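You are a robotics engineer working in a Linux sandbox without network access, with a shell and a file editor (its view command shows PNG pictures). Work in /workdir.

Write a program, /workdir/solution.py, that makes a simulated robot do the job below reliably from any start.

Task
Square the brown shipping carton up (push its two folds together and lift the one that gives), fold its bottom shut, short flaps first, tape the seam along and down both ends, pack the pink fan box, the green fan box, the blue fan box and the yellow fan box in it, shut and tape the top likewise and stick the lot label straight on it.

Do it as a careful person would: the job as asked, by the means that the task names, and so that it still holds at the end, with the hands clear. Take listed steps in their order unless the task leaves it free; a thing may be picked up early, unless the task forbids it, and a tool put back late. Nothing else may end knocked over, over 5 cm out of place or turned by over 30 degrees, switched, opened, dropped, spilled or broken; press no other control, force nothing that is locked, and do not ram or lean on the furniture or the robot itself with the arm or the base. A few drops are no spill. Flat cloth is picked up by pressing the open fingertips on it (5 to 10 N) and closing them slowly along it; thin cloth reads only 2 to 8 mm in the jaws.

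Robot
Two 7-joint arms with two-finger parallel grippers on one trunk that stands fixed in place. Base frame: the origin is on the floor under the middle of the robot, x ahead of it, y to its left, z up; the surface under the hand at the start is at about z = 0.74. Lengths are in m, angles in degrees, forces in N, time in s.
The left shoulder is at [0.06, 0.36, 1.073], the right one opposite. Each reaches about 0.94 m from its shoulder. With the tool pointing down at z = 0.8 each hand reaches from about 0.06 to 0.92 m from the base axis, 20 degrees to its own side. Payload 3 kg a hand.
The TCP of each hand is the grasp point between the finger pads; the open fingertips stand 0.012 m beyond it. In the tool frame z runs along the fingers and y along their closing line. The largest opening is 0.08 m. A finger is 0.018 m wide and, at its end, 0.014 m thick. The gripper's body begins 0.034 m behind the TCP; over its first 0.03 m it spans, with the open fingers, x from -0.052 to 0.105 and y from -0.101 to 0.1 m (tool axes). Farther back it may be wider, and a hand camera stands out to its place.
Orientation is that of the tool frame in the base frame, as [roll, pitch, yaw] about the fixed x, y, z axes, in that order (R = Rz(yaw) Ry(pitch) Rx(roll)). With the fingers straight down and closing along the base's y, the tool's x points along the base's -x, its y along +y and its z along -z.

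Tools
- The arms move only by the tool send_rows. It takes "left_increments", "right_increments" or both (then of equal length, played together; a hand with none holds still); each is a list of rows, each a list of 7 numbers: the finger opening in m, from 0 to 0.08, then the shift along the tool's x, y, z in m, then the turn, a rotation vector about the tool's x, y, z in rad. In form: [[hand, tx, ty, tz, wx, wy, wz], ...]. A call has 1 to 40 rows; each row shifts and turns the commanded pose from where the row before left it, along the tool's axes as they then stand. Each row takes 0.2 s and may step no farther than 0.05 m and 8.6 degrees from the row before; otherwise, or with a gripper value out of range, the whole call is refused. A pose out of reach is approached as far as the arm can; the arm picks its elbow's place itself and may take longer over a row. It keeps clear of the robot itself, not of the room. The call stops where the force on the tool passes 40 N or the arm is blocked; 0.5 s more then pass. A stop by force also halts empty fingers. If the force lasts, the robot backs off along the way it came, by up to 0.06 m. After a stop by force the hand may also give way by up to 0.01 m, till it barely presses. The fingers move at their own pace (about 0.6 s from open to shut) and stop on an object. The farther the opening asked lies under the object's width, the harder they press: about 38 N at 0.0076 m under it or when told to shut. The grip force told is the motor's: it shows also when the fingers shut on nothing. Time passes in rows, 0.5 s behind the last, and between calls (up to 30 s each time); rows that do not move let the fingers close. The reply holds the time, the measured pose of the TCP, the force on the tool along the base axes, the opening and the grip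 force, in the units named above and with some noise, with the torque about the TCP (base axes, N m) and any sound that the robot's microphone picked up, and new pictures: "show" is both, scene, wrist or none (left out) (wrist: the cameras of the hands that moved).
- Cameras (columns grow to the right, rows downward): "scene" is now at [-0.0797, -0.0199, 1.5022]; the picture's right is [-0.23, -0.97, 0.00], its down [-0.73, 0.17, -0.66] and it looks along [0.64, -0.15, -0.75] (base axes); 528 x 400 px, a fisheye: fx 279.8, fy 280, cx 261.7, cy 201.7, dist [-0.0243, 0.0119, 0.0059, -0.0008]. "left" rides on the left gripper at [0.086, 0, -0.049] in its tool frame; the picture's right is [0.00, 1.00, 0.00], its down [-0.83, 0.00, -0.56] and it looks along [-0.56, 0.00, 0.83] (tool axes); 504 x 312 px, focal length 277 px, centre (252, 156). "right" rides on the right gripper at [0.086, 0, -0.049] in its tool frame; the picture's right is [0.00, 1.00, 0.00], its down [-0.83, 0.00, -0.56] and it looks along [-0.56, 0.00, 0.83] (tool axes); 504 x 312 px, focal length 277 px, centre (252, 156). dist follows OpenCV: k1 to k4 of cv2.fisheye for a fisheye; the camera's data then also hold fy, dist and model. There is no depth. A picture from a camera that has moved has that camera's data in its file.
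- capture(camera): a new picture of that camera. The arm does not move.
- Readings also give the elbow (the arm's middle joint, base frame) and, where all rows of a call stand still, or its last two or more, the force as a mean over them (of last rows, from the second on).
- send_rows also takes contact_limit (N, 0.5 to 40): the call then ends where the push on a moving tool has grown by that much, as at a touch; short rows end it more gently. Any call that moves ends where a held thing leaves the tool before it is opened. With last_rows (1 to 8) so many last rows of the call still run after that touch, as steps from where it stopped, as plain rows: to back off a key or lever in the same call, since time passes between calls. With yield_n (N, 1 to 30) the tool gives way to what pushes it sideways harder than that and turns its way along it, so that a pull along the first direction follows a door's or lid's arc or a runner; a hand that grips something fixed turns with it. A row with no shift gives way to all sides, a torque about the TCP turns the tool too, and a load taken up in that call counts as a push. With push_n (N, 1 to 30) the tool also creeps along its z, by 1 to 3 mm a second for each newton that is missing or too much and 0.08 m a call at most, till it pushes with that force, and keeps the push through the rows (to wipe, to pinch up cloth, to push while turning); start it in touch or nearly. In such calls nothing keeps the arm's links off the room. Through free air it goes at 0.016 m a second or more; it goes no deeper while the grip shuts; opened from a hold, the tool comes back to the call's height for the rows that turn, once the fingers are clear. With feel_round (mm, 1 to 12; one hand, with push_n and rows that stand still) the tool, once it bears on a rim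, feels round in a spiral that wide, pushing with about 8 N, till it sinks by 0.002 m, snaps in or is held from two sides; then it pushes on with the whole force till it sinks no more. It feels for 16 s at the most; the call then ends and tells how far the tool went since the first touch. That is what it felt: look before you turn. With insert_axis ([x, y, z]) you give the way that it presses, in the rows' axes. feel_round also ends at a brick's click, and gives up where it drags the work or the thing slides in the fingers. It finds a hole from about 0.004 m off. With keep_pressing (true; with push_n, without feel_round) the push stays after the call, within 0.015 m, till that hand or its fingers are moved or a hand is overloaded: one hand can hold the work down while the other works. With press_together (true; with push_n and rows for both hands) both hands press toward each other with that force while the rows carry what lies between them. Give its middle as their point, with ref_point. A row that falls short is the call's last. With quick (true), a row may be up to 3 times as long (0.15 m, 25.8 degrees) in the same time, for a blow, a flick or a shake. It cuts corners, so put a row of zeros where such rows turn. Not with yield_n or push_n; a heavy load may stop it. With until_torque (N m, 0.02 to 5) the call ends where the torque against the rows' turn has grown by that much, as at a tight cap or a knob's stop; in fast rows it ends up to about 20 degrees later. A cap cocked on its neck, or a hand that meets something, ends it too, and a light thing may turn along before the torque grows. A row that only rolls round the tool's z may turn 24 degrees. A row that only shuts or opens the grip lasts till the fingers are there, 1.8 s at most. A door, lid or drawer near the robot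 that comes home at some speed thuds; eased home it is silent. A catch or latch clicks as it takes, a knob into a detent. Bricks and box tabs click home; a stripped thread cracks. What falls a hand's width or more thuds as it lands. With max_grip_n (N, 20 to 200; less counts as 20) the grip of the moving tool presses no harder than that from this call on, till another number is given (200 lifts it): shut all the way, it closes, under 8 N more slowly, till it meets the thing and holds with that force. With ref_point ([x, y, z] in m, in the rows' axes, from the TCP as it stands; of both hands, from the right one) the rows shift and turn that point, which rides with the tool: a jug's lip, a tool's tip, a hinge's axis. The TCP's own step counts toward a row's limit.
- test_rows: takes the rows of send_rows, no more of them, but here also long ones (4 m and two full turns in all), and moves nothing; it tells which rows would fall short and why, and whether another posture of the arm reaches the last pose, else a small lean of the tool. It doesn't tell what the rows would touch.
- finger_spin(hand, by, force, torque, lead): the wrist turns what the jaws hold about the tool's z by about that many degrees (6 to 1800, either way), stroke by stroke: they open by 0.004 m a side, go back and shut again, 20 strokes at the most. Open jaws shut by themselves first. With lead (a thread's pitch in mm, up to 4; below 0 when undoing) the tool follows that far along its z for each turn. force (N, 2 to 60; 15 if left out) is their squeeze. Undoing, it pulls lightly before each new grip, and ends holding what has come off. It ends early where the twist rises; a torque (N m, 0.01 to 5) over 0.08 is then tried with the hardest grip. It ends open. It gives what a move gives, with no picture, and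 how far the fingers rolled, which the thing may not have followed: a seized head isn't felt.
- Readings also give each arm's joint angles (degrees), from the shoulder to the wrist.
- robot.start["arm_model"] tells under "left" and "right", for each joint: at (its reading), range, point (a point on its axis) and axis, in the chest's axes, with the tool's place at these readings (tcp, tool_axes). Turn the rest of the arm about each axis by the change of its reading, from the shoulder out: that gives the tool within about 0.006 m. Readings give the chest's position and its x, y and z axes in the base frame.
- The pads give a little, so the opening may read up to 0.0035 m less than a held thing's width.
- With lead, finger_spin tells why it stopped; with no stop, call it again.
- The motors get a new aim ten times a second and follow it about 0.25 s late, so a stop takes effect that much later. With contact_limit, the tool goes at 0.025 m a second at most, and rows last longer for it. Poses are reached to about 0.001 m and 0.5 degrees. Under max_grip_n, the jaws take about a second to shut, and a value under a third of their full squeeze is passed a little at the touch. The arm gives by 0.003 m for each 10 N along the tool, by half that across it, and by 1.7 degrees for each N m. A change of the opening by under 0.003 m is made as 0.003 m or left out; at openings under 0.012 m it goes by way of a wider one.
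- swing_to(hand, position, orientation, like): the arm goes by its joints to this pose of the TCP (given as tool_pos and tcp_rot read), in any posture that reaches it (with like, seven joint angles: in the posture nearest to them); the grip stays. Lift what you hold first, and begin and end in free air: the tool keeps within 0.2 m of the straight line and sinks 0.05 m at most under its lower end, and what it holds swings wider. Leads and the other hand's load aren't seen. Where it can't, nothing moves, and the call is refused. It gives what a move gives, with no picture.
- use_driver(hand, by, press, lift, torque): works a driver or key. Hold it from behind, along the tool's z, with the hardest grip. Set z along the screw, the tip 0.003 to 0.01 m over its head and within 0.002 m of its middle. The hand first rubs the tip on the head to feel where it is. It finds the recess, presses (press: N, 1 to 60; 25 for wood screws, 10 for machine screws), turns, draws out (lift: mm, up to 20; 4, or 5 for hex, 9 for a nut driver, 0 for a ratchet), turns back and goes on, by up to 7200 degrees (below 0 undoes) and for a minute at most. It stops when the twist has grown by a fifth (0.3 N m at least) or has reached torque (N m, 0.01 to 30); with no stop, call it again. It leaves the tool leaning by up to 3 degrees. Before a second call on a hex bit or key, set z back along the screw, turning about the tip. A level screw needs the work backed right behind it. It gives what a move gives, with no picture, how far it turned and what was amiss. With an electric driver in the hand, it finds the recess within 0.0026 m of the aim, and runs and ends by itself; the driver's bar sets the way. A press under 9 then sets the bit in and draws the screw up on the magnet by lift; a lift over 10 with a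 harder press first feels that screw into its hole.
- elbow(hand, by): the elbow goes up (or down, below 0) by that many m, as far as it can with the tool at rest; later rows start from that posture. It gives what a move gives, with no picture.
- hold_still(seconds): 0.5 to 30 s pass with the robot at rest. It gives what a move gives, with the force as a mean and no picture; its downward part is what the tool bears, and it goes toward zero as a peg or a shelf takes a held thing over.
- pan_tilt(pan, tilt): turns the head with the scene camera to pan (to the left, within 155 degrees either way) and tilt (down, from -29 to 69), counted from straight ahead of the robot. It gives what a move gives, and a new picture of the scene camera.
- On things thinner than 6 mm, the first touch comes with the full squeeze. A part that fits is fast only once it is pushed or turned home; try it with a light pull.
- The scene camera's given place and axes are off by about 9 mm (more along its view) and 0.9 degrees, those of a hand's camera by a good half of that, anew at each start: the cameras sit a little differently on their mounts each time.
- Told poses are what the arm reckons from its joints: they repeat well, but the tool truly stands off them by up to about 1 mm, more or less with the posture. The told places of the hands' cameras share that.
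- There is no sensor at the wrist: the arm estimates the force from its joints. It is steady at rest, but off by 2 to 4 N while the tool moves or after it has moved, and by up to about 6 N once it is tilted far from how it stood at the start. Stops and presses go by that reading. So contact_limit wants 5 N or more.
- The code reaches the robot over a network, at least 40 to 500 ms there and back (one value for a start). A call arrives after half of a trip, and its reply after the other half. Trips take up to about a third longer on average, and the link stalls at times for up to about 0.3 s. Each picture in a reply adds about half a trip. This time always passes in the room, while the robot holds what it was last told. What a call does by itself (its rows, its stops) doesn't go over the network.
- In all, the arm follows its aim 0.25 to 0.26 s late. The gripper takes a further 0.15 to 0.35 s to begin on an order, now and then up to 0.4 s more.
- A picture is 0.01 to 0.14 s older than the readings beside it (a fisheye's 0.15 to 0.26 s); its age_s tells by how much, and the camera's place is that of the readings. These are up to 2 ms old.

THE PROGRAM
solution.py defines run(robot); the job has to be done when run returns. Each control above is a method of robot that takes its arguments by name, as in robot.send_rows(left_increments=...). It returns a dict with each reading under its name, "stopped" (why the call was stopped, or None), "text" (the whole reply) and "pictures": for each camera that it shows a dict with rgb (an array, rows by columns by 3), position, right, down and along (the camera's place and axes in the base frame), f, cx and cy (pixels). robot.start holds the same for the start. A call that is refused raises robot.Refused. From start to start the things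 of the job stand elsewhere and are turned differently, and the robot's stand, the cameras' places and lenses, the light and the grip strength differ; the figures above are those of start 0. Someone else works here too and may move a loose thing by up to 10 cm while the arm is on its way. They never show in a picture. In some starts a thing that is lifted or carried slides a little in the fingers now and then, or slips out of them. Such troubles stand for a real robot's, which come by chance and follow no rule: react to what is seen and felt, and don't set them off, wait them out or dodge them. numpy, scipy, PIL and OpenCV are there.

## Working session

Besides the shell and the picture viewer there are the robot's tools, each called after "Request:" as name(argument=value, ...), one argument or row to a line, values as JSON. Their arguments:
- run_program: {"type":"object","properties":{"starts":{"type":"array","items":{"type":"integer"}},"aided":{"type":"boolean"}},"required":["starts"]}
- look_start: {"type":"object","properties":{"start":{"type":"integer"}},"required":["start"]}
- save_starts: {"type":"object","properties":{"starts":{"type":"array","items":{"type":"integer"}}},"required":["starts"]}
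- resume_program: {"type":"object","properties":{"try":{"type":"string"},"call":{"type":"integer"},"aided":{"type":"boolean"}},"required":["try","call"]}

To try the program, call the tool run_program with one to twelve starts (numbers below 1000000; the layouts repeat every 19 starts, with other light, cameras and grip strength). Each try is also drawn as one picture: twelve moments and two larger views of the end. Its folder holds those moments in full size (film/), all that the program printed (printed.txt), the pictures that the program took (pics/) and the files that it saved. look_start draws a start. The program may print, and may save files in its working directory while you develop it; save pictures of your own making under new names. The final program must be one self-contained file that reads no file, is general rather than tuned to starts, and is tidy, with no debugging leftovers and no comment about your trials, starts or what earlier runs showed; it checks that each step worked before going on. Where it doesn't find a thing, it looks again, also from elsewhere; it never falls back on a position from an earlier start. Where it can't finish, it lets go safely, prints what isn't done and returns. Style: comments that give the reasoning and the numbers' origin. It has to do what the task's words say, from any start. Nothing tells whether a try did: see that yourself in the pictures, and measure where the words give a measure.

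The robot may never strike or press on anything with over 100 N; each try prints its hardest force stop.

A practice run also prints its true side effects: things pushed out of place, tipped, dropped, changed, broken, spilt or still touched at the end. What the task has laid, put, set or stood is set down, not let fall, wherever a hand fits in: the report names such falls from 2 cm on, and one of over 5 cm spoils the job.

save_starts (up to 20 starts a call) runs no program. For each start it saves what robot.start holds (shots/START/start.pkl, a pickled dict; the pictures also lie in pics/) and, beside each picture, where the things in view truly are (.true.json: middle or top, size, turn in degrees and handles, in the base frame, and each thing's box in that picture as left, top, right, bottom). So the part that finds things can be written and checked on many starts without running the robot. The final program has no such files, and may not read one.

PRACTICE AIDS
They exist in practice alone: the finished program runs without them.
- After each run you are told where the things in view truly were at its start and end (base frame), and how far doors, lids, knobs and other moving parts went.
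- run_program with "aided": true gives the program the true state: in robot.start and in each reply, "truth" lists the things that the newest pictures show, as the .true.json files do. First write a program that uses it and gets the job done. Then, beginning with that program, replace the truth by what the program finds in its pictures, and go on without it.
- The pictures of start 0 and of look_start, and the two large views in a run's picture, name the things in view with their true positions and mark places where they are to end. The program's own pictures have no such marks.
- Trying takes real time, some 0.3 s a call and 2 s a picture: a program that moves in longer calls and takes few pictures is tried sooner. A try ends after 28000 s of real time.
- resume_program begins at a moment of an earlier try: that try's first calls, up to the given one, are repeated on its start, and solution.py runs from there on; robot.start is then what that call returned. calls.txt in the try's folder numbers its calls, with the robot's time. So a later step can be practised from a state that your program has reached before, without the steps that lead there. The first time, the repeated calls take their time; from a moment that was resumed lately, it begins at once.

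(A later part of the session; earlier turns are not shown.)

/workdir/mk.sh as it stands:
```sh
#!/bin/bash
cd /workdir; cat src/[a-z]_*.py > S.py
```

```bash
cd /workdir && ls && wc -l src/*.py && cat dev.py && cat dbg.py && cat lg.sh
```

```text
L.py
S.py
aik.py
col.py
dbg.py
dev.py
e1.py
e10.py
e11.py
e12.py
e13.py
e14.py
e15.py
e16.py
e17.py
e18.py
e19.py
e2.py
e20.py
e21.py
e22.py
e23.py
e24.py
e25.py
e26.py
e2_turn.py
e3.py
e4.py
e5.py
e6.py
e7.py
e8.py
e9.py
edge.py
k1.py
k10.py
k11.py
k12.py
k13.py
k14.py
k15.py
k16.py
k17.py
k18.py
k19.py
k2.py
k20.py
k21.py
k22.py
k23.py
k24.py
k25.py
k26.py
k27.py
k28.py
k29.py
k3.py
k30.py
k4.py
k5.py
k6.py
k7.py
k8.py
k9.py
kin.py
last.sh
lay.py
lay0.pkl
lg.sh
lib0.py
lib1.py
lib2.py
lib3.py
lib4.py
lib5.py
mk.sh
mont.py
off.py
pics
runs
shots
solution.py
src
start0
tile.py
v
viz.py
  190 src/a_base.py
  218 src/b_vision.py
  135 src/c_rig.py
  176 src/d_things.py
  221 src/e_poses.py
  253 src/f_plan.py
  637 src/g_job.py
 1830 total
#!/usr/bin/env python
"""dev.py [until] [run_dir step]: builds solution.py with the development wrapper"""
import sys,subprocess,pickle,base64,re
subprocess.run('./mk.sh',cwd='/workdir')
a=sys.argv[1:]; until=int(a[0]) if a else 99; res=None
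if len(a)>1:
    clock,st=pickle.load(open(f'/workdir/runs/{a[1]}/state{a[2]}.pkl','rb')); res=base64.b64encode(pickle.dumps(st)).decode()
    L=[l.split() for l in open(f'/workdir/runs/{a[1]}/calls.txt') if l[0].isdigit()]
    print('call',min(L,key=lambda l:abs(float(l[1])-clock)),clock)
open('/workdir/solution.py','w').write(open('/workdir/S.py').read()+open('/workdir/dbg.py').read()+f'\nRESUME={res!r}\nUNTIL={until}\n')


# ---- development only
import pickle, os, base64, traceback, time
np.set_printoptions(precision=4, suppress=True, linewidth=200)
_log = None
def LOG(*a):
    print(*a, file=_log, flush=True)
_n = [0]
def _wrap(cls, name):
    def deco(f):
        orig = getattr(cls, name); setattr(cls, name, lambda self, *a, **k: f(orig, self, *a, **k))
    return deco
def _truth(rig):
    t = rig.readings.get('truth') or []
    return {x['name']: x for x in (t['things'] if isinstance(t, dict) else t)}
_T = {}
@_wrap(Rig, 'picture')
def _(orig, self, name):
    p = orig(self, name); R = self.readings
    tag = f"p{_n[0]:03d}_{name}"; _n[0] += 1
    pickle.dump(dict(name=name, data=p.data, joints={h: self.joints(h) for h in HANDS}, opening={h: self.opening(h) for h in HANDS},
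                     pose={h: tuple(self.pose(h)) for h in HANDS}, truth=R.get('truth'), clock=R['clock'],
                     cams={n: (c.cast, c.error.copy()) for n, c in self.cameras.items()}), open(tag + '.pkl', 'wb'))
    p.tag = tag; _T.update(_truth(self))
    return p
@_wrap(Rig, 'call')
def _(orig, self, control, **k):
    try: r = orig(self, control, **k)
    except self.robot.Refused as e:
        LOG('  REFUSED', control, e); raise
    if control != 'capture':
        fr = [f for f in traceback.extract_stack() if f.name not in ('_', '<lambda>', 'move', 'go', 'swing', 'call', 'grip', 'wait')][-2:]
        hs = [h for h in HANDS if h + '_increments' in k or k.get('hand') == h or control == 'hold_still']
        LOG(f"  {r['clock']:.1f} {control[:5]} {fr[0].name}>{fr[1].name}:{fr[1].lineno}", *[f"{h[0].upper()} {np.round(r[h + '_tool_pos'], 3)} F{np.round(r[h + '_contact_force']).astype(int)} o{r[h + '_opening']:.3f} J{np.round(r[h + '_joint angles']).astype(int)}" for h in hs],
            str(r.get('heard', ''))[:60], 'STOP ' + r['stopped'] if r['stopped'] else '', *[f'SHORT {key} {r[key]}' for key in r if 'out of reach' in key])
    return r
_fit = fit
def fit(things, pictures, *a, **k):
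    _fit(things, pictures, *a, **k)
    for t in things:
        name = {'card': 'brown shipping carton', 'gun': 'red tape gun', 'white': 'lot label'}.get(t.colour, t.colour + ' fan box'); T = _T.get(name, {})
        extra = ' '.join(f"{''.join(w[0] for w in n[22:].split())}={x['now']}" for n, x in sorted(_T.items()) if 'now' in x and t.colour == 'card')
        LOG('FIT', t.colour, [getattr(p, 'tag', '')[:6] for p in pictures][:3], t.values.round(4), f'm{t.match:.2f} n{t.evidence}', '| true', T.get('centre'), T.get('yaw'), T.get('tilt'), extra)
def run(robot):
    global _log
    _log = open('log.txt', 'w')
    job = Job(robot); steps = job.steps(); first = 0
    if RESUME:
        first, state, cams, aims = pickle.loads(base64.b64decode(RESUME))
        job.__dict__.update(state); job.stance = job.stance and Stance(*job.stance)
        for n, (cast, error) in cams.items(): job.rig.cameras[n].cast, job.rig.cameras[n].error = cast, error
        for h in HANDS: job.rig.aim[h] = job.rig.aim[h].opened(aims[h])
    for i, (name, step) in enumerate(steps):
        if i < first: continue
        pickle.dump((job.rig.readings['clock'], (i, {k: tuple(v) if isinstance(v, Stance) else v for k, v in job.__dict__.items() if k not in ('rig', 'pictures')}, {n: (c.cast, c.error) for n, c in job.rig.cameras.items()}, {h: job.rig.aim[h].opening for h in HANDS})), open(f'state{i}.pkl', 'wb'))
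        if i >= UNTIL: break
        LOG('STEP', i, name, job.rig.readings['clock'], 'cpu', round(time.process_time()), 'carton', job.carton, 'work', job.work)
        try: job.attempt(step) if hasattr(job, 'attempt') else step()
        except Trouble as e:
            LOG('TROUBLE', e, traceback.format_exc()); print('TROUBLE in', i, name, ':', e)
            if hasattr(job, 'let_go'): job.let_go()
            return
    print('all steps done', job.rig.readings['clock'])
#!/bin/bash
# lg.sh run pattern-from [width]
sed -n "/^STEP $2/,\$p" /workdir/runs/$1/log.txt | grep -v 'fly>\|>fly' | sed 's/  */ /g; s/\[ /[/g; s/ \]/]/g; s/send_ //' | cut -c1-${3:-200}
```

```bash
cd /workdir && cat src/a_base.py src/b_vision.py
```

```text
"""Make up a flat shipping carton, pack four fan boxes in it, tape it shut and label it.

Words used throughout: a `spot` is (x, y, heading in degrees) of a thing on the table. For the carton,
e is the direction of its seam (towards the robot's left end), f points across it away from the robot.
Lengths are in m, angles in degrees, forces in N.
"""
import contextlib
import itertools
import math
import re
from functools import partial
from typing import NamedTuple

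import cv2
import numpy as np
from scipy.optimize import least_squares
from scipy.spatial.transform import Rotation

X, Y, Z = np.eye(3)
TABLE = 0.74
HANDS = ("left", "right")
SIDE = {"left": 1, "right": -1}


class Trouble(Exception):
    """A step did not come out as it should."""


# ---------------------------------------------------------------- geometry

def sind(angle):
    return math.sin(math.radians(angle))


def cosd(angle):
    return math.cos(math.radians(angle))


def wrap(angle, period=360):
    return (angle + period / 2) % period - period / 2


def unit(v):
    return v / np.linalg.norm(v)


def heading(angle):
    return np.array([cosd(angle), sind(angle), 0.0])


def bearing(v):
    return math.degrees(math.atan2(v[1], v[0]))


def rot(axis, angle):
    return cv2.Rodrigues(axis * math.radians(angle))[0]


def frame(z, x):
    """Tool orientation with the fingers along z and the camera on the side of x."""
    x = unit(x - z * (x @ z))
    return np.column_stack([x, np.cross(z, x), z])


def leaning(direction, lean):
    """Straight down, but leaning by an angle towards a level direction."""
    return direction * sind(lean) - Z * cosd(lean)


def down(yaw, lean=0):
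    """Fingers down, leaning towards a heading; the hand's camera looks ahead along that heading."""
    return frame(leaning(heading(yaw), lean), -heading(yaw))


def axes(spot, height=0.0):
    """A spot's point at a height, and its directions e and f."""
    return np.array([spot[0], spot[1], height]), heading(spot[2]), heading(spot[2] - 90)


def place(points, spot):
    """Points of a thing's own frame (x along its heading) in the base frame."""
    return np.asarray(points) @ rot(Z, spot[2]).T + [spot[0], spot[1], 0]


def shifted(spot, along, left=0.0, turn=0.0):
    """A spot moved along its heading and to its left, and turned."""
    return np.array([*place([along, left, 0], spot)[:2], spot[2] + turn])


def grid(spot, along, across, height):
    """Points at all pairs of distances along a spot's heading and to its left."""
    u, v = np.meshgrid(along, across, indexing="ij")
    return place(np.stack([u, v, np.full(u.shape, height)], -1), spot)


def cuboid(low, high):
    """The six faces of a box between two corners, as quads."""
    corners = np.array(list(itertools.product(*zip(low, high))))
    return corners[[[0, 1, 3, 2], [4, 5, 7, 6], [0, 1, 5, 4], [2, 3, 7, 6], [0, 2, 6, 4], [1, 3, 7, 5]]]


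def drum(x, y, radius, low, high):
    """An upright cylinder, as quads."""
    rim = [(x + radius * cosd(a), y + radius * sind(a)) for a in range(0, 361, 15)]
    sides = [[(*p, low), (*q, low), (*q, high), (*p, high)] for p, q in zip(rim, rim[1:])]
    caps = [[(x, y, z)] + [(*p, z) for p in rim[i:i + 3]] for i in range(0, 24, 2) for z in (low, high)]
    return np.array(sides + caps)


# ---------------------------------------------------------------- the arms' kinematics
# Link lengths as read from robot.start["arm_model"]. The left arm's readings mirror the right arm's.

SHOULDER = {hand: np.array([0.06, 0.36 * SIDE[hand], 1.073]) for hand in HANDS}
UPPER_ARM, ELBOW_OFFSET, FOREARM, WRIST_OFFSET, TOOL_LENGTH = 0.316, 0.0825, 0.384, 0.088, 0.207
# The elbow's lower limit is raised to 40: the arm is straight at about 27 and has no reserve left there.
LIMITS = np.array([[-164, 164], [-99, 99], [-164, 164], [40, 174], [-164, 164], [-33, 179], [-209, 119]])


def arm_spheres(hand, joints):
    """Spheres (x, y, z, radius) that fill an arm down to its hand."""
    R, frames = np.eye(3), []
    for i, angle in enumerate(joints):
        R = R @ (rot(Y, angle) if i % 2 else rot(Z, -SIDE[hand] * angle))
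        frames.append(R)
    shoulder = SHOULDER[hand]
    elbow = shoulder + frames[2] @ [ELBOW_OFFSET, 0, UPPER_ARM]
    wrist = elbow + frames[3] @ [-ELBOW_OFFSET, 0, FOREARM]
    tcp = wrist + frames[5] @ [-WRIST_OFFSET, 0, TOOL_LENGTH]
    spheres = [(shoulder - Z * d, 0.083) for d in (0, 0.08, 0.16, 0.24, 0.32)]
    spheres += [(shoulder + frames[2][:, 2] * d, 0.073) for d in (0.08, 0.16, 0.24)] + [(elbow, 0.088)]
    spheres += [(wrist - frames[3][:, 2] * d, 0.068) for d in (0.36, 0.29, 0.22, 0.15, 0.08, 0)]
    spheres += [(wrist + frames[4] @ [0, 0.07, -d], 0.048) for d in (0, 0.07, 0.14)]
    spheres += [(tcp - R[:, 2] * d, 0.05) for d in (0.26, 0.21, 0.16, 0.11)]
    return np.array([(*centre, radius) for centre, radius in spheres])


def hand_spheres(position, R, opening):
    """Spheres (x, y, z, radius) that fill a hand: its body, the block and the camera on it, and the fingers."""
    spheres = [(x, y, z, 0.018) for x in (-0.014, 0.014) for y in np.linspace(-0.084, 0.084, 7) for z in (-0.052, -0.082)]
    spheres += [(-0.034, y, -0.062, 0.019) for y in (-0.015, 0.015)] + [(0.048, 0, -0.066, 0.018), (0.084, 0, -0.052, 0.026)]
    spheres += [(0, side * (opening / 2 + radius), z, radius) for side in (1, -1)
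                for z, radius in ((0.004, 0.008), (-0.008, 0.009), (-0.023, 0.012))]
    spheres = np.array(spheres)
    return np.column_stack([position + spheres[:, :3] @ R.T, spheres[:, 3]])


def postures(hand, position, R):
    """All joint angles that give a tool pose, the best first, each with its least distance from a limit.

    The last joint is swept through its range; the other six then follow in closed form.
    """
    def dot(a, b):
        return (a * b).sum(-1, keepdims=True)

    sign = -SIDE[hand]
    l1, l2 = math.hypot(UPPER_ARM, ELBOW_OFFSET), math.hypot(FOREARM, ELBOW_OFFSET)
    bend1, bend2 = math.atan2(ELBOW_OFFSET, UPPER_ARM), math.atan2(ELBOW_OFFSET, FOREARM)
    j7 = np.radians(np.tile(np.arange(-207, 119, 3.0), 2))[:, None]
    branch = np.repeat([1, -1], len(j7) // 2)[:, None]
    x6 = np.cos(j7) * R[:, 0] - sign * np.sin(j7) * R[:, 1]
    y6 = np.cross(R[:, 2], x6)
    reach = position - TOOL_LENGTH * R[:, 2] + WRIST_OFFSET * x6 - SHOULDER[hand]
    length = np.sqrt(dot(reach, reach))
    reach = reach / length
    with np.errstate(invalid="ignore", divide="ignore"):
        j4 = np.pi - np.arccos((l1 ** 2 + l2 ** 2 - length ** 2) / (2 * l1 * l2)) + bend1 + bend2
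        slope = np.arccos((l2 ** 2 + length ** 2 - l1 ** 2) / (2 * l2 * length)) + bend2
        across = y6 - reach * dot(y6, reach)
        size = np.sqrt(dot(across, across))
        share = dot(reach, y6) / np.tan(slope) / size
        to_elbow = (share * across + branch * np.sqrt(1 - share ** 2) * np.cross(reach, across)) / size
    z4, y4 = np.cos(slope) * reach - np.sin(slope) * to_elbow, np.cross(to_elbow, reach)
    x4 = np.cross(y4, z4)
    z3 = np.cos(j4) * z4 - np.sin(j4) * x4
    j1, j2 = np.arctan2(z3[:, 1:2], z3[:, :1]), np.arccos(np.clip(z3[:, 2:], -1, 1))
    j3 = np.arctan2(y4[:, 2:], -np.cross(y4, z3)[:, 2:])
    j5, j6 = np.arctan2(-dot(y6, x4), dot(y6, y4)), np.arctan2(-dot(z4, x6), dot(z4, R[:, 2]))
    back = np.pi * (abs(j1) > np.pi / 2)
    q = np.degrees(np.hstack([sign * wrap(j1 + back, 2 * np.pi), np.cos(back) * j2, sign * wrap(j3 + back, 2 * np.pi),
                              j4, sign * j5, j6, j7]))
    margin = np.minimum(q - LIMITS[:, 0], LIMITS[:, 1] - q).min(1)
    swivel = np.degrees(np.arcsin(np.minimum(abs(y4[:, 2]), 1)))
    good = np.flatnonzero((margin > 0) & (to_elbow[:, 2] > 0) & (swivel < 55))
    # An upright elbow keeps the arms apart and off the work; nearness to a limit weighs three times as much.
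    order = good[np.argsort(swivel[good] + 3 * np.maximum(0, 30 - margin[good]))]
    return list(zip(q[order], margin[order]))


def posture(hand, position, R):
    return next(iter(postures(hand, position, R)), (None, -1))


# ---------------------------------------------------------------- pictures
# Hue, its tolerance and the least saturation of each colour, after the grey table has been made neutral.

COLOURS = {"card": (28, 10, 0.25), "gun": (15, 23, 0.62), "pink": (-18, 12, 0.2), "green": (139, 25, 0.18),
           "blue": (-152, 20, 0.22), "yellow": (49, 9, 0.33)}


def brightness_and_chroma(rgb):
    r, g, b = np.moveaxis(rgb, -1, 0)
    return (r + g + b) / 3, (r - (g + b) / 2) + 0.866j * (g - b)


class Camera:
    """What is learned about a camera: its colour cast and how it really sits on its mount."""

    def __init__(self, name):
        self.cast = None
        self.error = np.zeros(6)  # shift (m) and rotation vector (rad), in the camera's own axes
        self.spread = np.repeat([0.009, 0.016] if name == "scene" else [0.005, 0.009], 3)


class Picture:
    def __init__(self, camera, data, spheres=()):
        self.camera, self.data = camera, data
        self.told_axes = Rotation.from_matrix(np.column_stack([data["right"], data["down"], data["along"]]))
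        rgb = cv2.GaussianBlur(data["rgb"].astype(np.float32), (0, 0), 0.7)
        bright, chroma = brightness_and_chroma(rgb)
        grey = (abs(chroma) < 0.2 * bright) & (bright > 40) & (bright < 230)
        if camera.cast is None:
            camera.cast = np.median(rgb[grey] / bright[grey][:, None], 0)
        self.bright, self.chroma = brightness_and_chroma(rgb / camera.cast)
        self.clear = np.ones(bright.shape, np.uint8)
        self.hide(spheres)
        # Light and dark are judged against the table within the arms' reach.
        ahead = grid((0, 0, 0), np.arange(0.5, 0.76, 0.01), np.arange(-0.6, 0.26, 0.01), TABLE)
        levels = self.sample(bright, ahead)[self.sample(grey * self.clear, ahead) > 0.99]
        self.grey_level = float(np.median(levels if len(levels) > 100 else bright))

    def pose(self):
        error = self.camera.error
        return (self.data["position"] + self.told_axes.apply(error[:3]),
                (self.told_axes * Rotation.from_rotvec(error[3:])).as_matrix())

    def project(self, points):
        position, R = self.pose()
        x, y, z = np.moveaxis((points - position) @ R, -1, 0)
        d = self.data
        if d.get("model") == "fisheye":
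            radius = np.maximum(np.hypot(x, y), 1e-9)
            angle = np.arctan2(radius, z)
            scale = angle * np.polyval([*d["dist"][::-1], 1], angle ** 2) / radius
        else:
            scale = 1 / np.maximum(z, 0.005)
        return np.stack([d["cx"] + d["f"] * x * scale, d["cy"] + d.get("fy", d["f"]) * y * scale], -1)

    def hide(self, spheres):
        """Marks what the robot's spheres cover, with a seam of a quarter of their radius."""
        position, R = self.pose()
        circle = np.array([heading(a) for a in range(0, 360, 30)])
        for *centre, radius in spheres:
            sight = centre - position
            if np.linalg.norm(sight) > 2 * radius and unit(sight) @ R[:, 2] > 0.3:
                rim = centre + (1.25 * radius + 0.003) * circle @ frame(unit(sight), Z + 0.3 * X).T
                cv2.fillConvexPoly(self.clear, np.int32(self.project(rim)), 0)

    def mask(self, colour):
        if colour in COLOURS:
            hue, tolerance, saturation = COLOURS[colour]
            turned = self.chroma * np.exp(-1j * math.radians(hue))
            return (abs(np.angle(turned, deg=True)) < tolerance) & (turned.real > saturation * self.bright + 2)
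        low, high = {"dark": (0, 0.55), "table": (0.6, 1.4), "white": (1.5, 99)}[colour]
        level = self.bright / self.grey_level
        return (level > low) & (level < high) & (abs(self.chroma) < 0.2 * self.bright + 12 * (colour == "dark"))

    def signal(self, colour):
        """How much of a colour a pixel holds. It is linear in the pixel, so a blurred edge lies at half height."""
        if colour == "white":
            return self.bright
        hue, tolerance, _ = COLOURS[colour]
        turned = self.chroma * np.exp(-1j * math.radians(hue))
        off_hue = np.maximum(abs(turned.imag) - sind(tolerance) * turned.real, 0)
        return np.maximum(turned.real - 4 * off_hue, 0)

    def silhouette(self, quads):
        rims = quads[:, :, None] + (np.roll(quads, -1, 1) - quads)[:, :, None] * np.arange(3)[:, None] / 3
        image = np.zeros(self.clear.shape, np.uint8)
        for rim in np.int32(np.round(self.project(rims.reshape(len(quads), -1, 3)) * 8)):
            cv2.fillPoly(image, [rim], 1, shift=3)
        return image

    def sample(self, image, points):
        return pixels(image, self.project(points))


def pixels(image, uv):
    flat = np.float32(uv).reshape(-1, uv.shape[-2], 2)
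    return cv2.remap(np.float32(image), flat, None, cv2.INTER_LINEAR).reshape(uv.shape[:-1])


# ---------------------------------------------------------------- fitting shapes to pictures

class Thing:
    """A shape of known size: `shape(values)` gives its quads. The first three values are mostly its spot."""

    def __init__(self, colour, shape, values=(0, 0, 0), spread=(0.05, 0.05, 20)):
        self.colour, self.shape = colour, shape
        self.values, self.spread = np.array(values, float), np.array(spread, float)
        self.match, self.evidence = 0.0, 0

    @property
    def spot(self):
        return self.values[:3].copy()

    def quads(self):
        return self.shape(self.values)


def outline(thing, picture, reach):
    """Looks for the thing's edge across its modelled outline, up to `reach` (m) to either side.

    Gives the number of outline points in view, and for those where an edge was found: their place in the model
    (corner, next corner, share of the way), the outward direction and the edge's pixel.
    """
    corners = thing.quads()
    first = np.arange(corners.size // 3)
    second = np.roll(first.reshape(-1, 4), -1, 1).ravel()
    silhouette, corners = picture.silhouette(corners), corners.reshape(-1, 3)
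    _, once = np.unique(np.round(corners[first] + corners[second], 5), axis=0, return_index=True)
    counts = np.ceil(np.linalg.norm(corners[first] - corners[second], axis=1)[once] / 0.008).astype(int)
    first, second = np.repeat(first[once], counts), np.repeat(second[once], counts)
    share = np.concatenate([(np.arange(n) + 0.5) / n for n in counts if n])[:, None]
    points = corners[first] * (1 - share) + corners[second] * share
    uv = picture.project(points)
    along = picture.project(points + 0.01 * (corners[second] - corners[first])) - uv
    normal = along[:, ::-1] * [1, -1] / (np.linalg.norm(along, axis=1, keepdims=True) + 1e-9)
    sides = pixels(silhouette, uv[:, None] + normal[:, None] * [[-1.8], [1.8]])
    normal *= np.sign(sides[:, :1] - sides[:, 1:])
    in_view = pixels(picture.clear, uv[:, None] + normal[:, None] * [[-4], [4]]).min(1) > 0.99
    keep = np.flatnonzero((abs(sides[:, 0] - sides[:, 1]) > 0.9) & in_view)
    if not len(keep):
        return 0, None
    span = max(2.0, reach * picture.data["f"] / np.linalg.norm(points[keep].mean(0) - picture.data["position"]))
    steps = np.arange(-math.ceil(span) - 3, math.ceil(span) + 3.1, 0.5)
    line = uv[keep, None] + normal[keep, None] * steps[:, None]
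    profile = pixels(picture.signal(thing.colour), line)
    inside, outside = profile[:, :-12], profile[:, 12:]
    is_edge = ((pixels(picture.mask(thing.colour), line)[:, 2:-10] > 0.5) & (pixels(picture.clear, line)[:, 12:] > 0.99)
               & (outside < (0.75 if thing.colour == "white" else 0.4) * inside))
    strength = (profile[:, 4:-8] - profile[:, 8:-4]) * is_edge * (1 - 0.5 * (steps[6:-6] / steps[-1]) ** 2)
    best = strength.argmax(1)
    found = (strength.max(1) > 3) & (best > 0) & (best < strength.shape[1] - 1)
    # The edge is the centroid of the fall within 2.5 pixels of its steepest place.
    window = best[:, None] + np.arange(1, 12)
    fall = np.maximum(-np.diff(np.take_along_axis(profile, window, 1)), 0) ** 2 + 1e-9
    offset = ((steps[window[:, :-1]] + 0.25) * fall).sum(1) / fall.sum(1)
    seen, keep = len(keep), keep[found]
    edge = uv[keep] + normal[keep] * offset[found, None]
    return seen, (first[keep], second[keep], share[keep], normal[keep], edge)


def fit(things, pictures, reaches=(0.02, 0.008, 0.004), cameras=()):
    """Moves the things, and the given cameras on their mounts, till the outlines lie on the pictures' edges.

    Afterwards a thing's `match` is the share of its outline in view that lies on an edge.
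    """
    parts = [thing.values for thing in things] + [camera.error for camera in cameras]
    spread = np.concatenate([owner.spread for owner in (*things, *cameras)])
    expected = np.concatenate([thing.values for thing in things] + [np.zeros(6) for _ in cameras])

    def misses(thing, views):
        corners, result = thing.quads().reshape(-1, 3), [np.zeros(0)]
        for picture, (_, edges) in zip(pictures, views):
            if edges:
                first, second, share, normal, edge = edges
                uv = picture.project(corners[first] * (1 - share) + corners[second] * share)
                result.append(((uv - edge) * normal).sum(1))
        return np.concatenate(result)

    def residuals(scaled, scale):
        values = expected + scaled * spread
        for part, new in zip(parts, np.split(values, np.cumsum([len(part) for part in parts])[:-1])):
            part[:] = new
        miss = np.concatenate([misses(thing, views) for thing, views in zip(things, outlines)])
        return np.concatenate([np.sign(miss) * np.sqrt(np.log1p((miss / scale) ** 2)) * scale, scaled])

    for reach in reaches:
        outlines = [[outline(thing, picture, reach) for picture in pictures] for thing in things]
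        scale = max(0.7, 150 * reach)  # pixels beyond which an edge is taken for a stray one
        start = (np.concatenate(parts) - expected) / spread
        residuals(least_squares(residuals, start, args=(scale,), max_nfev=12, ftol=1e-4).x, scale)
    for thing, views in zip(things, outlines):
        thing.evidence = int((abs(misses(thing, views)) < 1.5).sum())
        thing.match = thing.evidence / max(1, sum(seen for seen, _ in views))


def search(thing, pictures, guesses, steps=(0.02, 0.02, 10), mask=None, within=1):
    """From the best of some guesses, climbs to the values whose silhouettes cover most of the thing's colour."""
    gains = [np.where(picture.mask(thing.colour) if mask is None else mask, 1, -0.6).astype(np.float32) * (picture.clear * within)
             for picture in pictures]

    def score(values):
        quads = thing.shape(values)
        return sum(cv2.sumElems(cv2.copyTo(gain, picture.silhouette(quads)))[0] for picture, gain in zip(pictures, gains))

    def completed(guess):
        return np.concatenate([guess, thing.values[len(guess):]])

    best = max((completed(guess) for guess in guesses), key=score)
    moves = np.array([step * move for step, move in zip(steps, np.eye(len(best))) if step])
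    for size in (1, 0.5, 0.25):
        for _ in range(12):
            better = max([best, *(best + moves * size), *(best - moves * size)], key=score)
            if better is best:
                break
            best = better
    thing.values[:] = best
```

```bash
cd /workdir && cat src/c_rig.py src/d_things.py
```

```text
# ---------------------------------------------------------------- moving the robot

class Pose(NamedTuple):
    """A hand's place, orientation and opening; an opening of None stays as it is."""
    position: np.ndarray
    R: np.ndarray
    opening: float = None

    def moved(self, shift):
        return self._replace(position=self.position + shift)

    def raised(self, z):
        return self.moved(Z * (z - self.position[2]))

    def opened(self, opening):
        return self._replace(opening=opening)


def tip_at(point, R, opening, x=0.0, y=0.0):
    """The pose that puts a point (x, y) of the plane of the fingertips at `point`."""
    return Pose(point - R @ [x, y, 0.012], R, opening)


def increment(start, goal):
    """The row that leads from one pose to another."""
    spin = Rotation.from_matrix(start.R.T @ goal.R).as_rotvec()
    opening = start.opening if goal.opening is None else goal.opening
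    return [float(value) for value in (opening, *((goal.position - start.position) @ start.R), *spin)]


def between(start, goal, share):
    opening, *row = increment(start, goal)
    shift, spin = np.reshape(row, (2, 3)) * share
    return Pose(start.position + start.R @ shift, start.R @ cv2.Rodrigues(spin)[0], opening)


class Touched(Trouble):
    """A move with a contact limit has met something."""


class Dropped(Trouble):
    """What a hand held has left it."""


class Rig:
    """The robot's calls, in terms of poses in the base frame."""

    def __init__(self, robot):
        self.robot, self.readings = robot, dict(robot.start)
        self.aim = {hand: self.pose(hand) for hand in HANDS}
        self.cameras = {name: Camera(name) for name in ("scene", *HANDS)}

    def call(self, control, **arguments):
        reply = getattr(self.robot, control)(**arguments)
        self.readings.update(reply)
        return reply

    def pose(self, hand):
        R = Rotation.from_euler("xyz", self.readings[hand + "_tcp_rot"], degrees=True).as_matrix()
        return Pose(np.array(self.readings[hand + "_tool_pos"]), R, min(0.08, max(0.0, self.opening(hand))))

    def opening(self, hand):
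        return self.readings[hand + "_opening"]

    def joints(self, hand):
        return np.array(self.readings[hand + "_joint angles"])

    def force(self, hand):
        return np.array(self.readings[hand + "_contact_force"])

    def wait(self, seconds):
        self.call("hold_still", seconds=seconds)

    def move(self, left=None, right=None, step=0.04, turn=7.5, loose=False, **options):
        """Straight moves through poses, both hands' in step, by at most `step` m and `turn` degrees a row.

        Any stop is trouble, except with `loose` that something has left the jaws.
        """
        paths = {hand: [path] if isinstance(path, Pose) else list(path)
                 for hand, path in zip(HANDS, (left, right)) if path is not None}
        poses = {hand: [self.aim[hand]] for hand in paths}
        for i in range(max(map(len, paths.values()))):
            legs = {hand: (poses[hand][-1], path[min(i, len(path) - 1)]) for hand, path in paths.items()}
            sizes = [np.linalg.norm(np.reshape(increment(*leg)[1:], (2, 3)), axis=1) for leg in legs.values()]
            count = max(1, math.ceil((np.max(sizes, 0) / [step, math.radians(turn)]).max() - 1e-6))
            for hand, leg in legs.items():
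                poses[hand] += [between(*leg, (k + 1) / count) for k in range(count)]
        while len(poses[hand]) > 1:
            rows = {hand + "_increments": [increment(*pair) for pair in zip(way, way[1:41])] for hand, way in poses.items()}
            reply = self.call("send_rows", **rows, **options)
            stop = reply["stopped"] or next((key for key in reply if "out of reach" in key), None)
            row = re.search(r"row (\d+)", stop or "")
            poses = {hand: way[min(int(row[1]) if row else 40, len(way) - 1):] for hand, way in poses.items()}
            for hand, way in poses.items():
                self.aim[hand] = self.pose(hand).opened(way[0].opening) if stop else way[0]
            if stop and loose and "left the tool" in stop:
                return self.move(**poses, step=step, turn=turn, loose=loose, **options)
            if stop:
                kind = Touched if "as much as was asked" in stop else Dropped if "left the tool" in stop else Trouble
                raise kind(f"a move ended early ({stop})")

    def grip(self, hand, opening, force=200):
        """Opens or shuts the fingers, with at most this force, and gives the opening they come to."""
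        self.move(**{hand: [self.aim[hand].opened(opening)] * 6}, max_grip_n=force, loose=True)
        return self.opening(hand)

    def swing(self, hand, pose, like):
        """Goes through free air to a pose, in the posture nearest to some joint angles. The opening stays."""
        def go(position, R, joints):
            angles = Rotation.from_matrix(R).as_euler("xyz", degrees=True)
            try:
                reply = self.call("swing_to", hand=hand, position=position.tolist(), orientation=angles.tolist(), like=joints.tolist())
            except self.robot.Refused:
                return False
            self.aim[hand] = self.pose(hand).opened(self.aim[hand].opening)
            if reply["stopped"]:
                raise Trouble(f"the {hand} arm was stopped: {reply['stopped']}")
            return True

        if go(pose.position, pose.R, like):
            return
        # A wide change of the wrist strays too far from the straight line: stop half way, fingers down.
        ends = np.array([self.pose(hand).position, pose.position])
        middle = np.append(ends.mean(0)[:2], ends[:, 2].max() + 0.03)
        stops = [(down(yaw), joints) for yaw in range(0, 360, 15) for joints, _ in postures(hand, middle, down(yaw))[:1]]
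        stops.sort(key=lambda stop: abs(stop[1] - (like + self.joints(hand)) / 2).sum())
        if not any(go(middle, *stop) and go(pose.position, pose.R, like) for stop in stops[:3]):
            raise Trouble(f"the {hand} arm finds no way to {pose.position.round(2)}")

    def picture(self, name):
        data = self.call("capture", camera=name)["pictures"][name]
        robot = [arm_spheres(hand, self.joints(hand)) for hand in HANDS] + [hand_spheres(*self.pose(hand)) for hand in HANDS]
        return Picture(self.cameras[name], data, np.concatenate(robot))


# ---------------------------------------------------------------- the things' shapes (measured sizes)

TABLE_WIDTH = 1.24
HALF_LENGTH, HALF_WIDTH = 0.1238, 0.0885  # of the made-up carton, outside
HALF_WALL, FLAP, BOARD = 0.0505, 0.0865, 0.0035
FLAT_HALF_LENGTH, FLAT_HALF_WIDTH = 0.206, 0.1365
CREASE = 0.035  # the upper layer's middle crease lies this far from the flat carton's middle, towards e
BOX_HALF = np.array([0.065, 0.0225, 0.019])
BOX_COLOURS = ("pink", "green", "blue", "yellow")
LABEL_HALF, LABEL_Z = np.array([0.057, 0.038]), 0.815

FLAT_CARTON = np.concatenate([
    cuboid((-FLAT_HALF_LENGTH, -HALF_WALL, TABLE), (FLAT_HALF_LENGTH, HALF_WALL, TABLE + 0.009)),
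    cuboid((-CREASE, -FLAT_HALF_WIDTH, TABLE), (0.202, FLAT_HALF_WIDTH, TABLE + BOARD)),
    cuboid((-0.202, -0.1335, TABLE + 0.004), (0.202, 0.1335, TABLE + 0.009)),
    cuboid((-0.202, -FLAT_HALF_WIDTH, TABLE + 0.0095), (CREASE, FLAT_HALF_WIDTH, TABLE + 0.013))])
FAN_BOX = cuboid(-BOX_HALF, BOX_HALF) + Z * (TABLE + BOX_HALF[2])
# The label's heading runs from its loose end to the back of the feeder.
LABEL = cuboid((*-LABEL_HALF, LABEL_Z), (*LABEL_HALF, LABEL_Z))[4:5]
FEEDER = cuboid((-0.028, -0.06, TABLE), (0.085, 0.06, LABEL_Z))
# The leaflet's board leans back from its foot.
LEAFLET = np.array([[(0, -0.21, TABLE), (0, 0.21, TABLE), (0.13, 0.21, 1.005), (0.13, -0.21, 1.005)]])
# The gun lies on its side, heading from handle to nose; its frame's origin is its middle, GUN_Z high.
ROLL = np.array([0.036, 0.0105, 0])
GUN = np.concatenate([cuboid((-0.152, -0.0258, -0.015), (-0.028, -0.0062, 0.015)), drum(*ROLL[:2], 0.054, -0.024, 0.024)])
GUN_Z = 0.769


def lying(colour, quads, spot=(0, 0, 0)):
    return Thing(colour, lambda values: place(quads, values), spot)


def carried(colour, quads, pose, holding, values, spread):
    """A thing in a hand; `holding(values)` gives the hand's pose in the thing's own frame."""
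    def shape(values):
        hand = holding(values)
        return (quads - hand.position) @ hand.R @ pose.R.T + pose.position

    return Thing(colour, shape, values, spread)


class Stance(NamedTuple):
    """How the made-up carton stands: on a long wall or not, the height of its middle, and if the lower end is shut."""
    on_wall: bool
    height: float
    shut: bool


TUBE, BOTTOM_UP = Stance(True, 0.8285, False), Stance(False, 0.8765, False)
ON_SIDE, UPRIGHT = Stance(True, 0.8285, True), Stance(False, 0.792, True)


def carton_quads(stance, values):
    """Values: the spot, the walls' skew, and how far the upper flaps are folded in (left, near, right, far).

    On a long wall, the upper flaps point at the robot and a positive skew leans the top to the right.
    """
    skew, flaps, half = values[3], values[4:], Z * HALF_WALL
    corners = np.array([(u * HALF_LENGTH + v * HALF_WIDTH * sind(skew), v * HALF_WIDTH * cosd(skew), 0)
                        for u, v in ((1, -1), (1, 1), (-1, 1), (-1, -1))])
    quads = []
    for i, (a, b, angle) in enumerate(zip(corners, np.roll(corners, -1, 0), flaps)):
        quads.append([a - half, b - half, b + half, a + half])
        along = unit(b - a)
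        for up, fold in ((Z, angle), (-Z, 90 * stance.shut)):
            hinge = up * (HALF_WALL + BOARD / 2 * sind(fold) - (0 if i % 2 else BOARD))
            p, q = a + hinge + along * BOARD, b + hinge - along * BOARD
            tip = FLAP * (up * cosd(fold) + np.array([-along[1], along[0], 0]) * sind(fold))
            quads.append([p, q, q + tip, p + tip])
    if stance.on_wall:
        return place(np.array(quads) @ rot(X, 90), values) + Z * (TABLE + HALF_WIDTH * cosd(skew))
    return place(quads, values) + Z * stance.height


def made_up(stance, spot, flaps=(0, 0, 0, 0)):
    return Thing("card", lambda values: carton_quads(stance, values), (*spot, 0, *flaps), (0.05, 0.05, 20, 5, 8, 8, 8, 8))


# ---------------------------------------------------------------- finding them on the table

def find_table(picture):
    """The table's near left corner and its heading away from the robot.

    In front, the grey top ends in a dark band; on the left it ends where anything else begins.
    """
    top, dark = picture.mask("table") * picture.clear, (picture.bright < 0.5 * picture.grey_level) * picture.clear
    offsets = np.arange(0.15, 0.7, 0.002)

    def front(angle):
        points = grid((0, 0, angle), offsets, np.arange(-0.7, 0.3, 0.01), TABLE)
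        both = picture.sample(top, points)[6:] * picture.sample(dark, points)[:-6]
        return np.convolve(both.sum(1), np.ones(5) / 5, "same")

    scores = {angle: front(angle) for angle in np.arange(-15, 15.1, 0.5)}
    angle = max(scores, key=lambda a: scores[a].max())
    if scores[angle].max() < 20:
        raise Trouble("the table's edge was not found")
    near = offsets[scores[angle].argmax() + 3]
    share = picture.sample(top, grid((0, 0, angle), near + np.arange(0.03, 0.4, 0.01), offsets, TABLE)).mean(0)
    left = offsets[np.cumsum(share - 0.3).argmax()]
    return np.array([*place([near, left, 0], (0, 0, angle))[:2], angle])


def find(thing, picture, table, area, height, headings, depth=0.6):
    """Searches the table for a thing, starting at each patch of its colour that has about its `area` (m^2)."""
    cell = 0.004
    along, across = np.arange(0, depth, cell), np.arange(-TABLE_WIDTH, -0.005, cell)
    top = grid(table, along, across, TABLE)
    on_table = np.zeros_like(picture.clear)
    cv2.fillPoly(on_table, [np.int32(picture.project(np.concatenate([top[0], top[:, -1], top[-1, ::-1], top[::-1, 0]])))], 1)
    points = grid(table, along, across, height)
    patches = np.uint8(picture.sample(picture.mask(thing.colour) * picture.clear * on_table, points) > 0.5)
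    patches = cv2.morphologyEx(patches, cv2.MORPH_CLOSE, np.ones((3, 3), np.uint8))
    count, labels, stats, _ = cv2.connectedComponentsWithStats(patches)
    middles = [points[labels == i].mean(0)[:2] for i in range(1, count) if stats[i, cv2.CC_STAT_AREA] * cell ** 2 > 0.2 * area]
    if not middles:
        raise Trouble(f"nothing {thing.colour} was found on the table")
    search(thing, [picture], [(*middle, angle) for middle in middles for angle in headings], within=on_table)
    return thing


def find_box(colour, picture, table):
    return find(lying(colour, FAN_BOX), picture, table, 0.008, 0.77, range(0, 180, 20))


def find_gun(picture, table):
    """The roll alone does not tell the heading, so the search starts all round it."""
    gun = find(lying("gun", GUN + Z * GUN_Z), picture, table, 0.012, GUN_Z, range(0, 360, 30))
    roll = place(ROLL, gun.spot)
    search(gun, [picture], [(*(roll - rot(Z, a) @ ROLL)[:2], a) for a in range(0, 360, 6)], steps=(0.01, 0.01, 4))
    gun.values[2] = wrap(gun.values[2])
    return gun


def find_label(picture, table):
    """The white label is told from other white things by the dark feeder that it lies on."""
    inner = np.array([*place([0.05, -0.03, 0], table)[:2], table[2]])
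    feeder = find(lying("dark", FEEDER), picture, inner, 0.012, 0.79, range(0, 360, 30), depth=0.5)
    label = lying("white", LABEL)
    middle = place([0.03, 0, 0], feeder.spot)
    near = np.zeros_like(picture.clear)
    cv2.fillConvexPoly(near, np.int32(picture.project(middle + Z * LABEL_Z + [heading(a) * 0.11 for a in range(0, 360, 20)])), 1)
    guesses = [(middle[0] + dx, middle[1], angle) for dx in (-0.03, 0) for angle in range(-90, 90, 12)]
    search(label, [picture], guesses, steps=(0.01, 0.01, 8), within=near)
    label.values[2] = wrap(label.values[2], 180)  # a feeder offers the loose end to the worker
    return label


def find_leaflet(picture, table):
    leaflet = lying("white", LEAFLET)
    board = cv2.morphologyEx(np.uint8(picture.mask("white")), cv2.MORPH_CLOSE, np.ones((11, 11), np.uint8))
    guesses = grid(table, np.arange(0.3, 0.6, 0.05), np.arange(-1.1, -0.1, 0.06), 0).reshape(-1, 3) + [0, 0, table[2]]
    search(leaflet, [picture], guesses, steps=(0.02, 0.02, 4), mask=board)
    return leaflet


def find_flat_carton(picture, table):
    return find(lying("card", FLAT_CARTON), picture, table, 0.11, 0.75, range(0, 180, 15), depth=0.45)


def crease_side(spot, pictures):
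    """+1 if the dark crease on top of the flat carton lies on the side of its heading, else -1."""
    contrast = {1: 0.0, -1: 0.0}
    for picture, side in itertools.product(pictures, contrast):
        points = grid(spot, side * CREASE + np.arange(-0.014, 0.0141, 0.001), np.arange(-0.12, 0.12, 0.005), 0.753)
        seen = picture.sample(picture.clear * picture.mask("card"), points[[0, -1]]).min(0) > 0.9
        if seen.sum() > 10:
            profile = picture.sample(picture.bright, points)[:, seen].mean(1)
            contrast[side] += 1 - profile.min() / np.median(profile)
    return max(contrast, key=contrast.get)


def is_taped(spot, stance, pictures):
    return True
```

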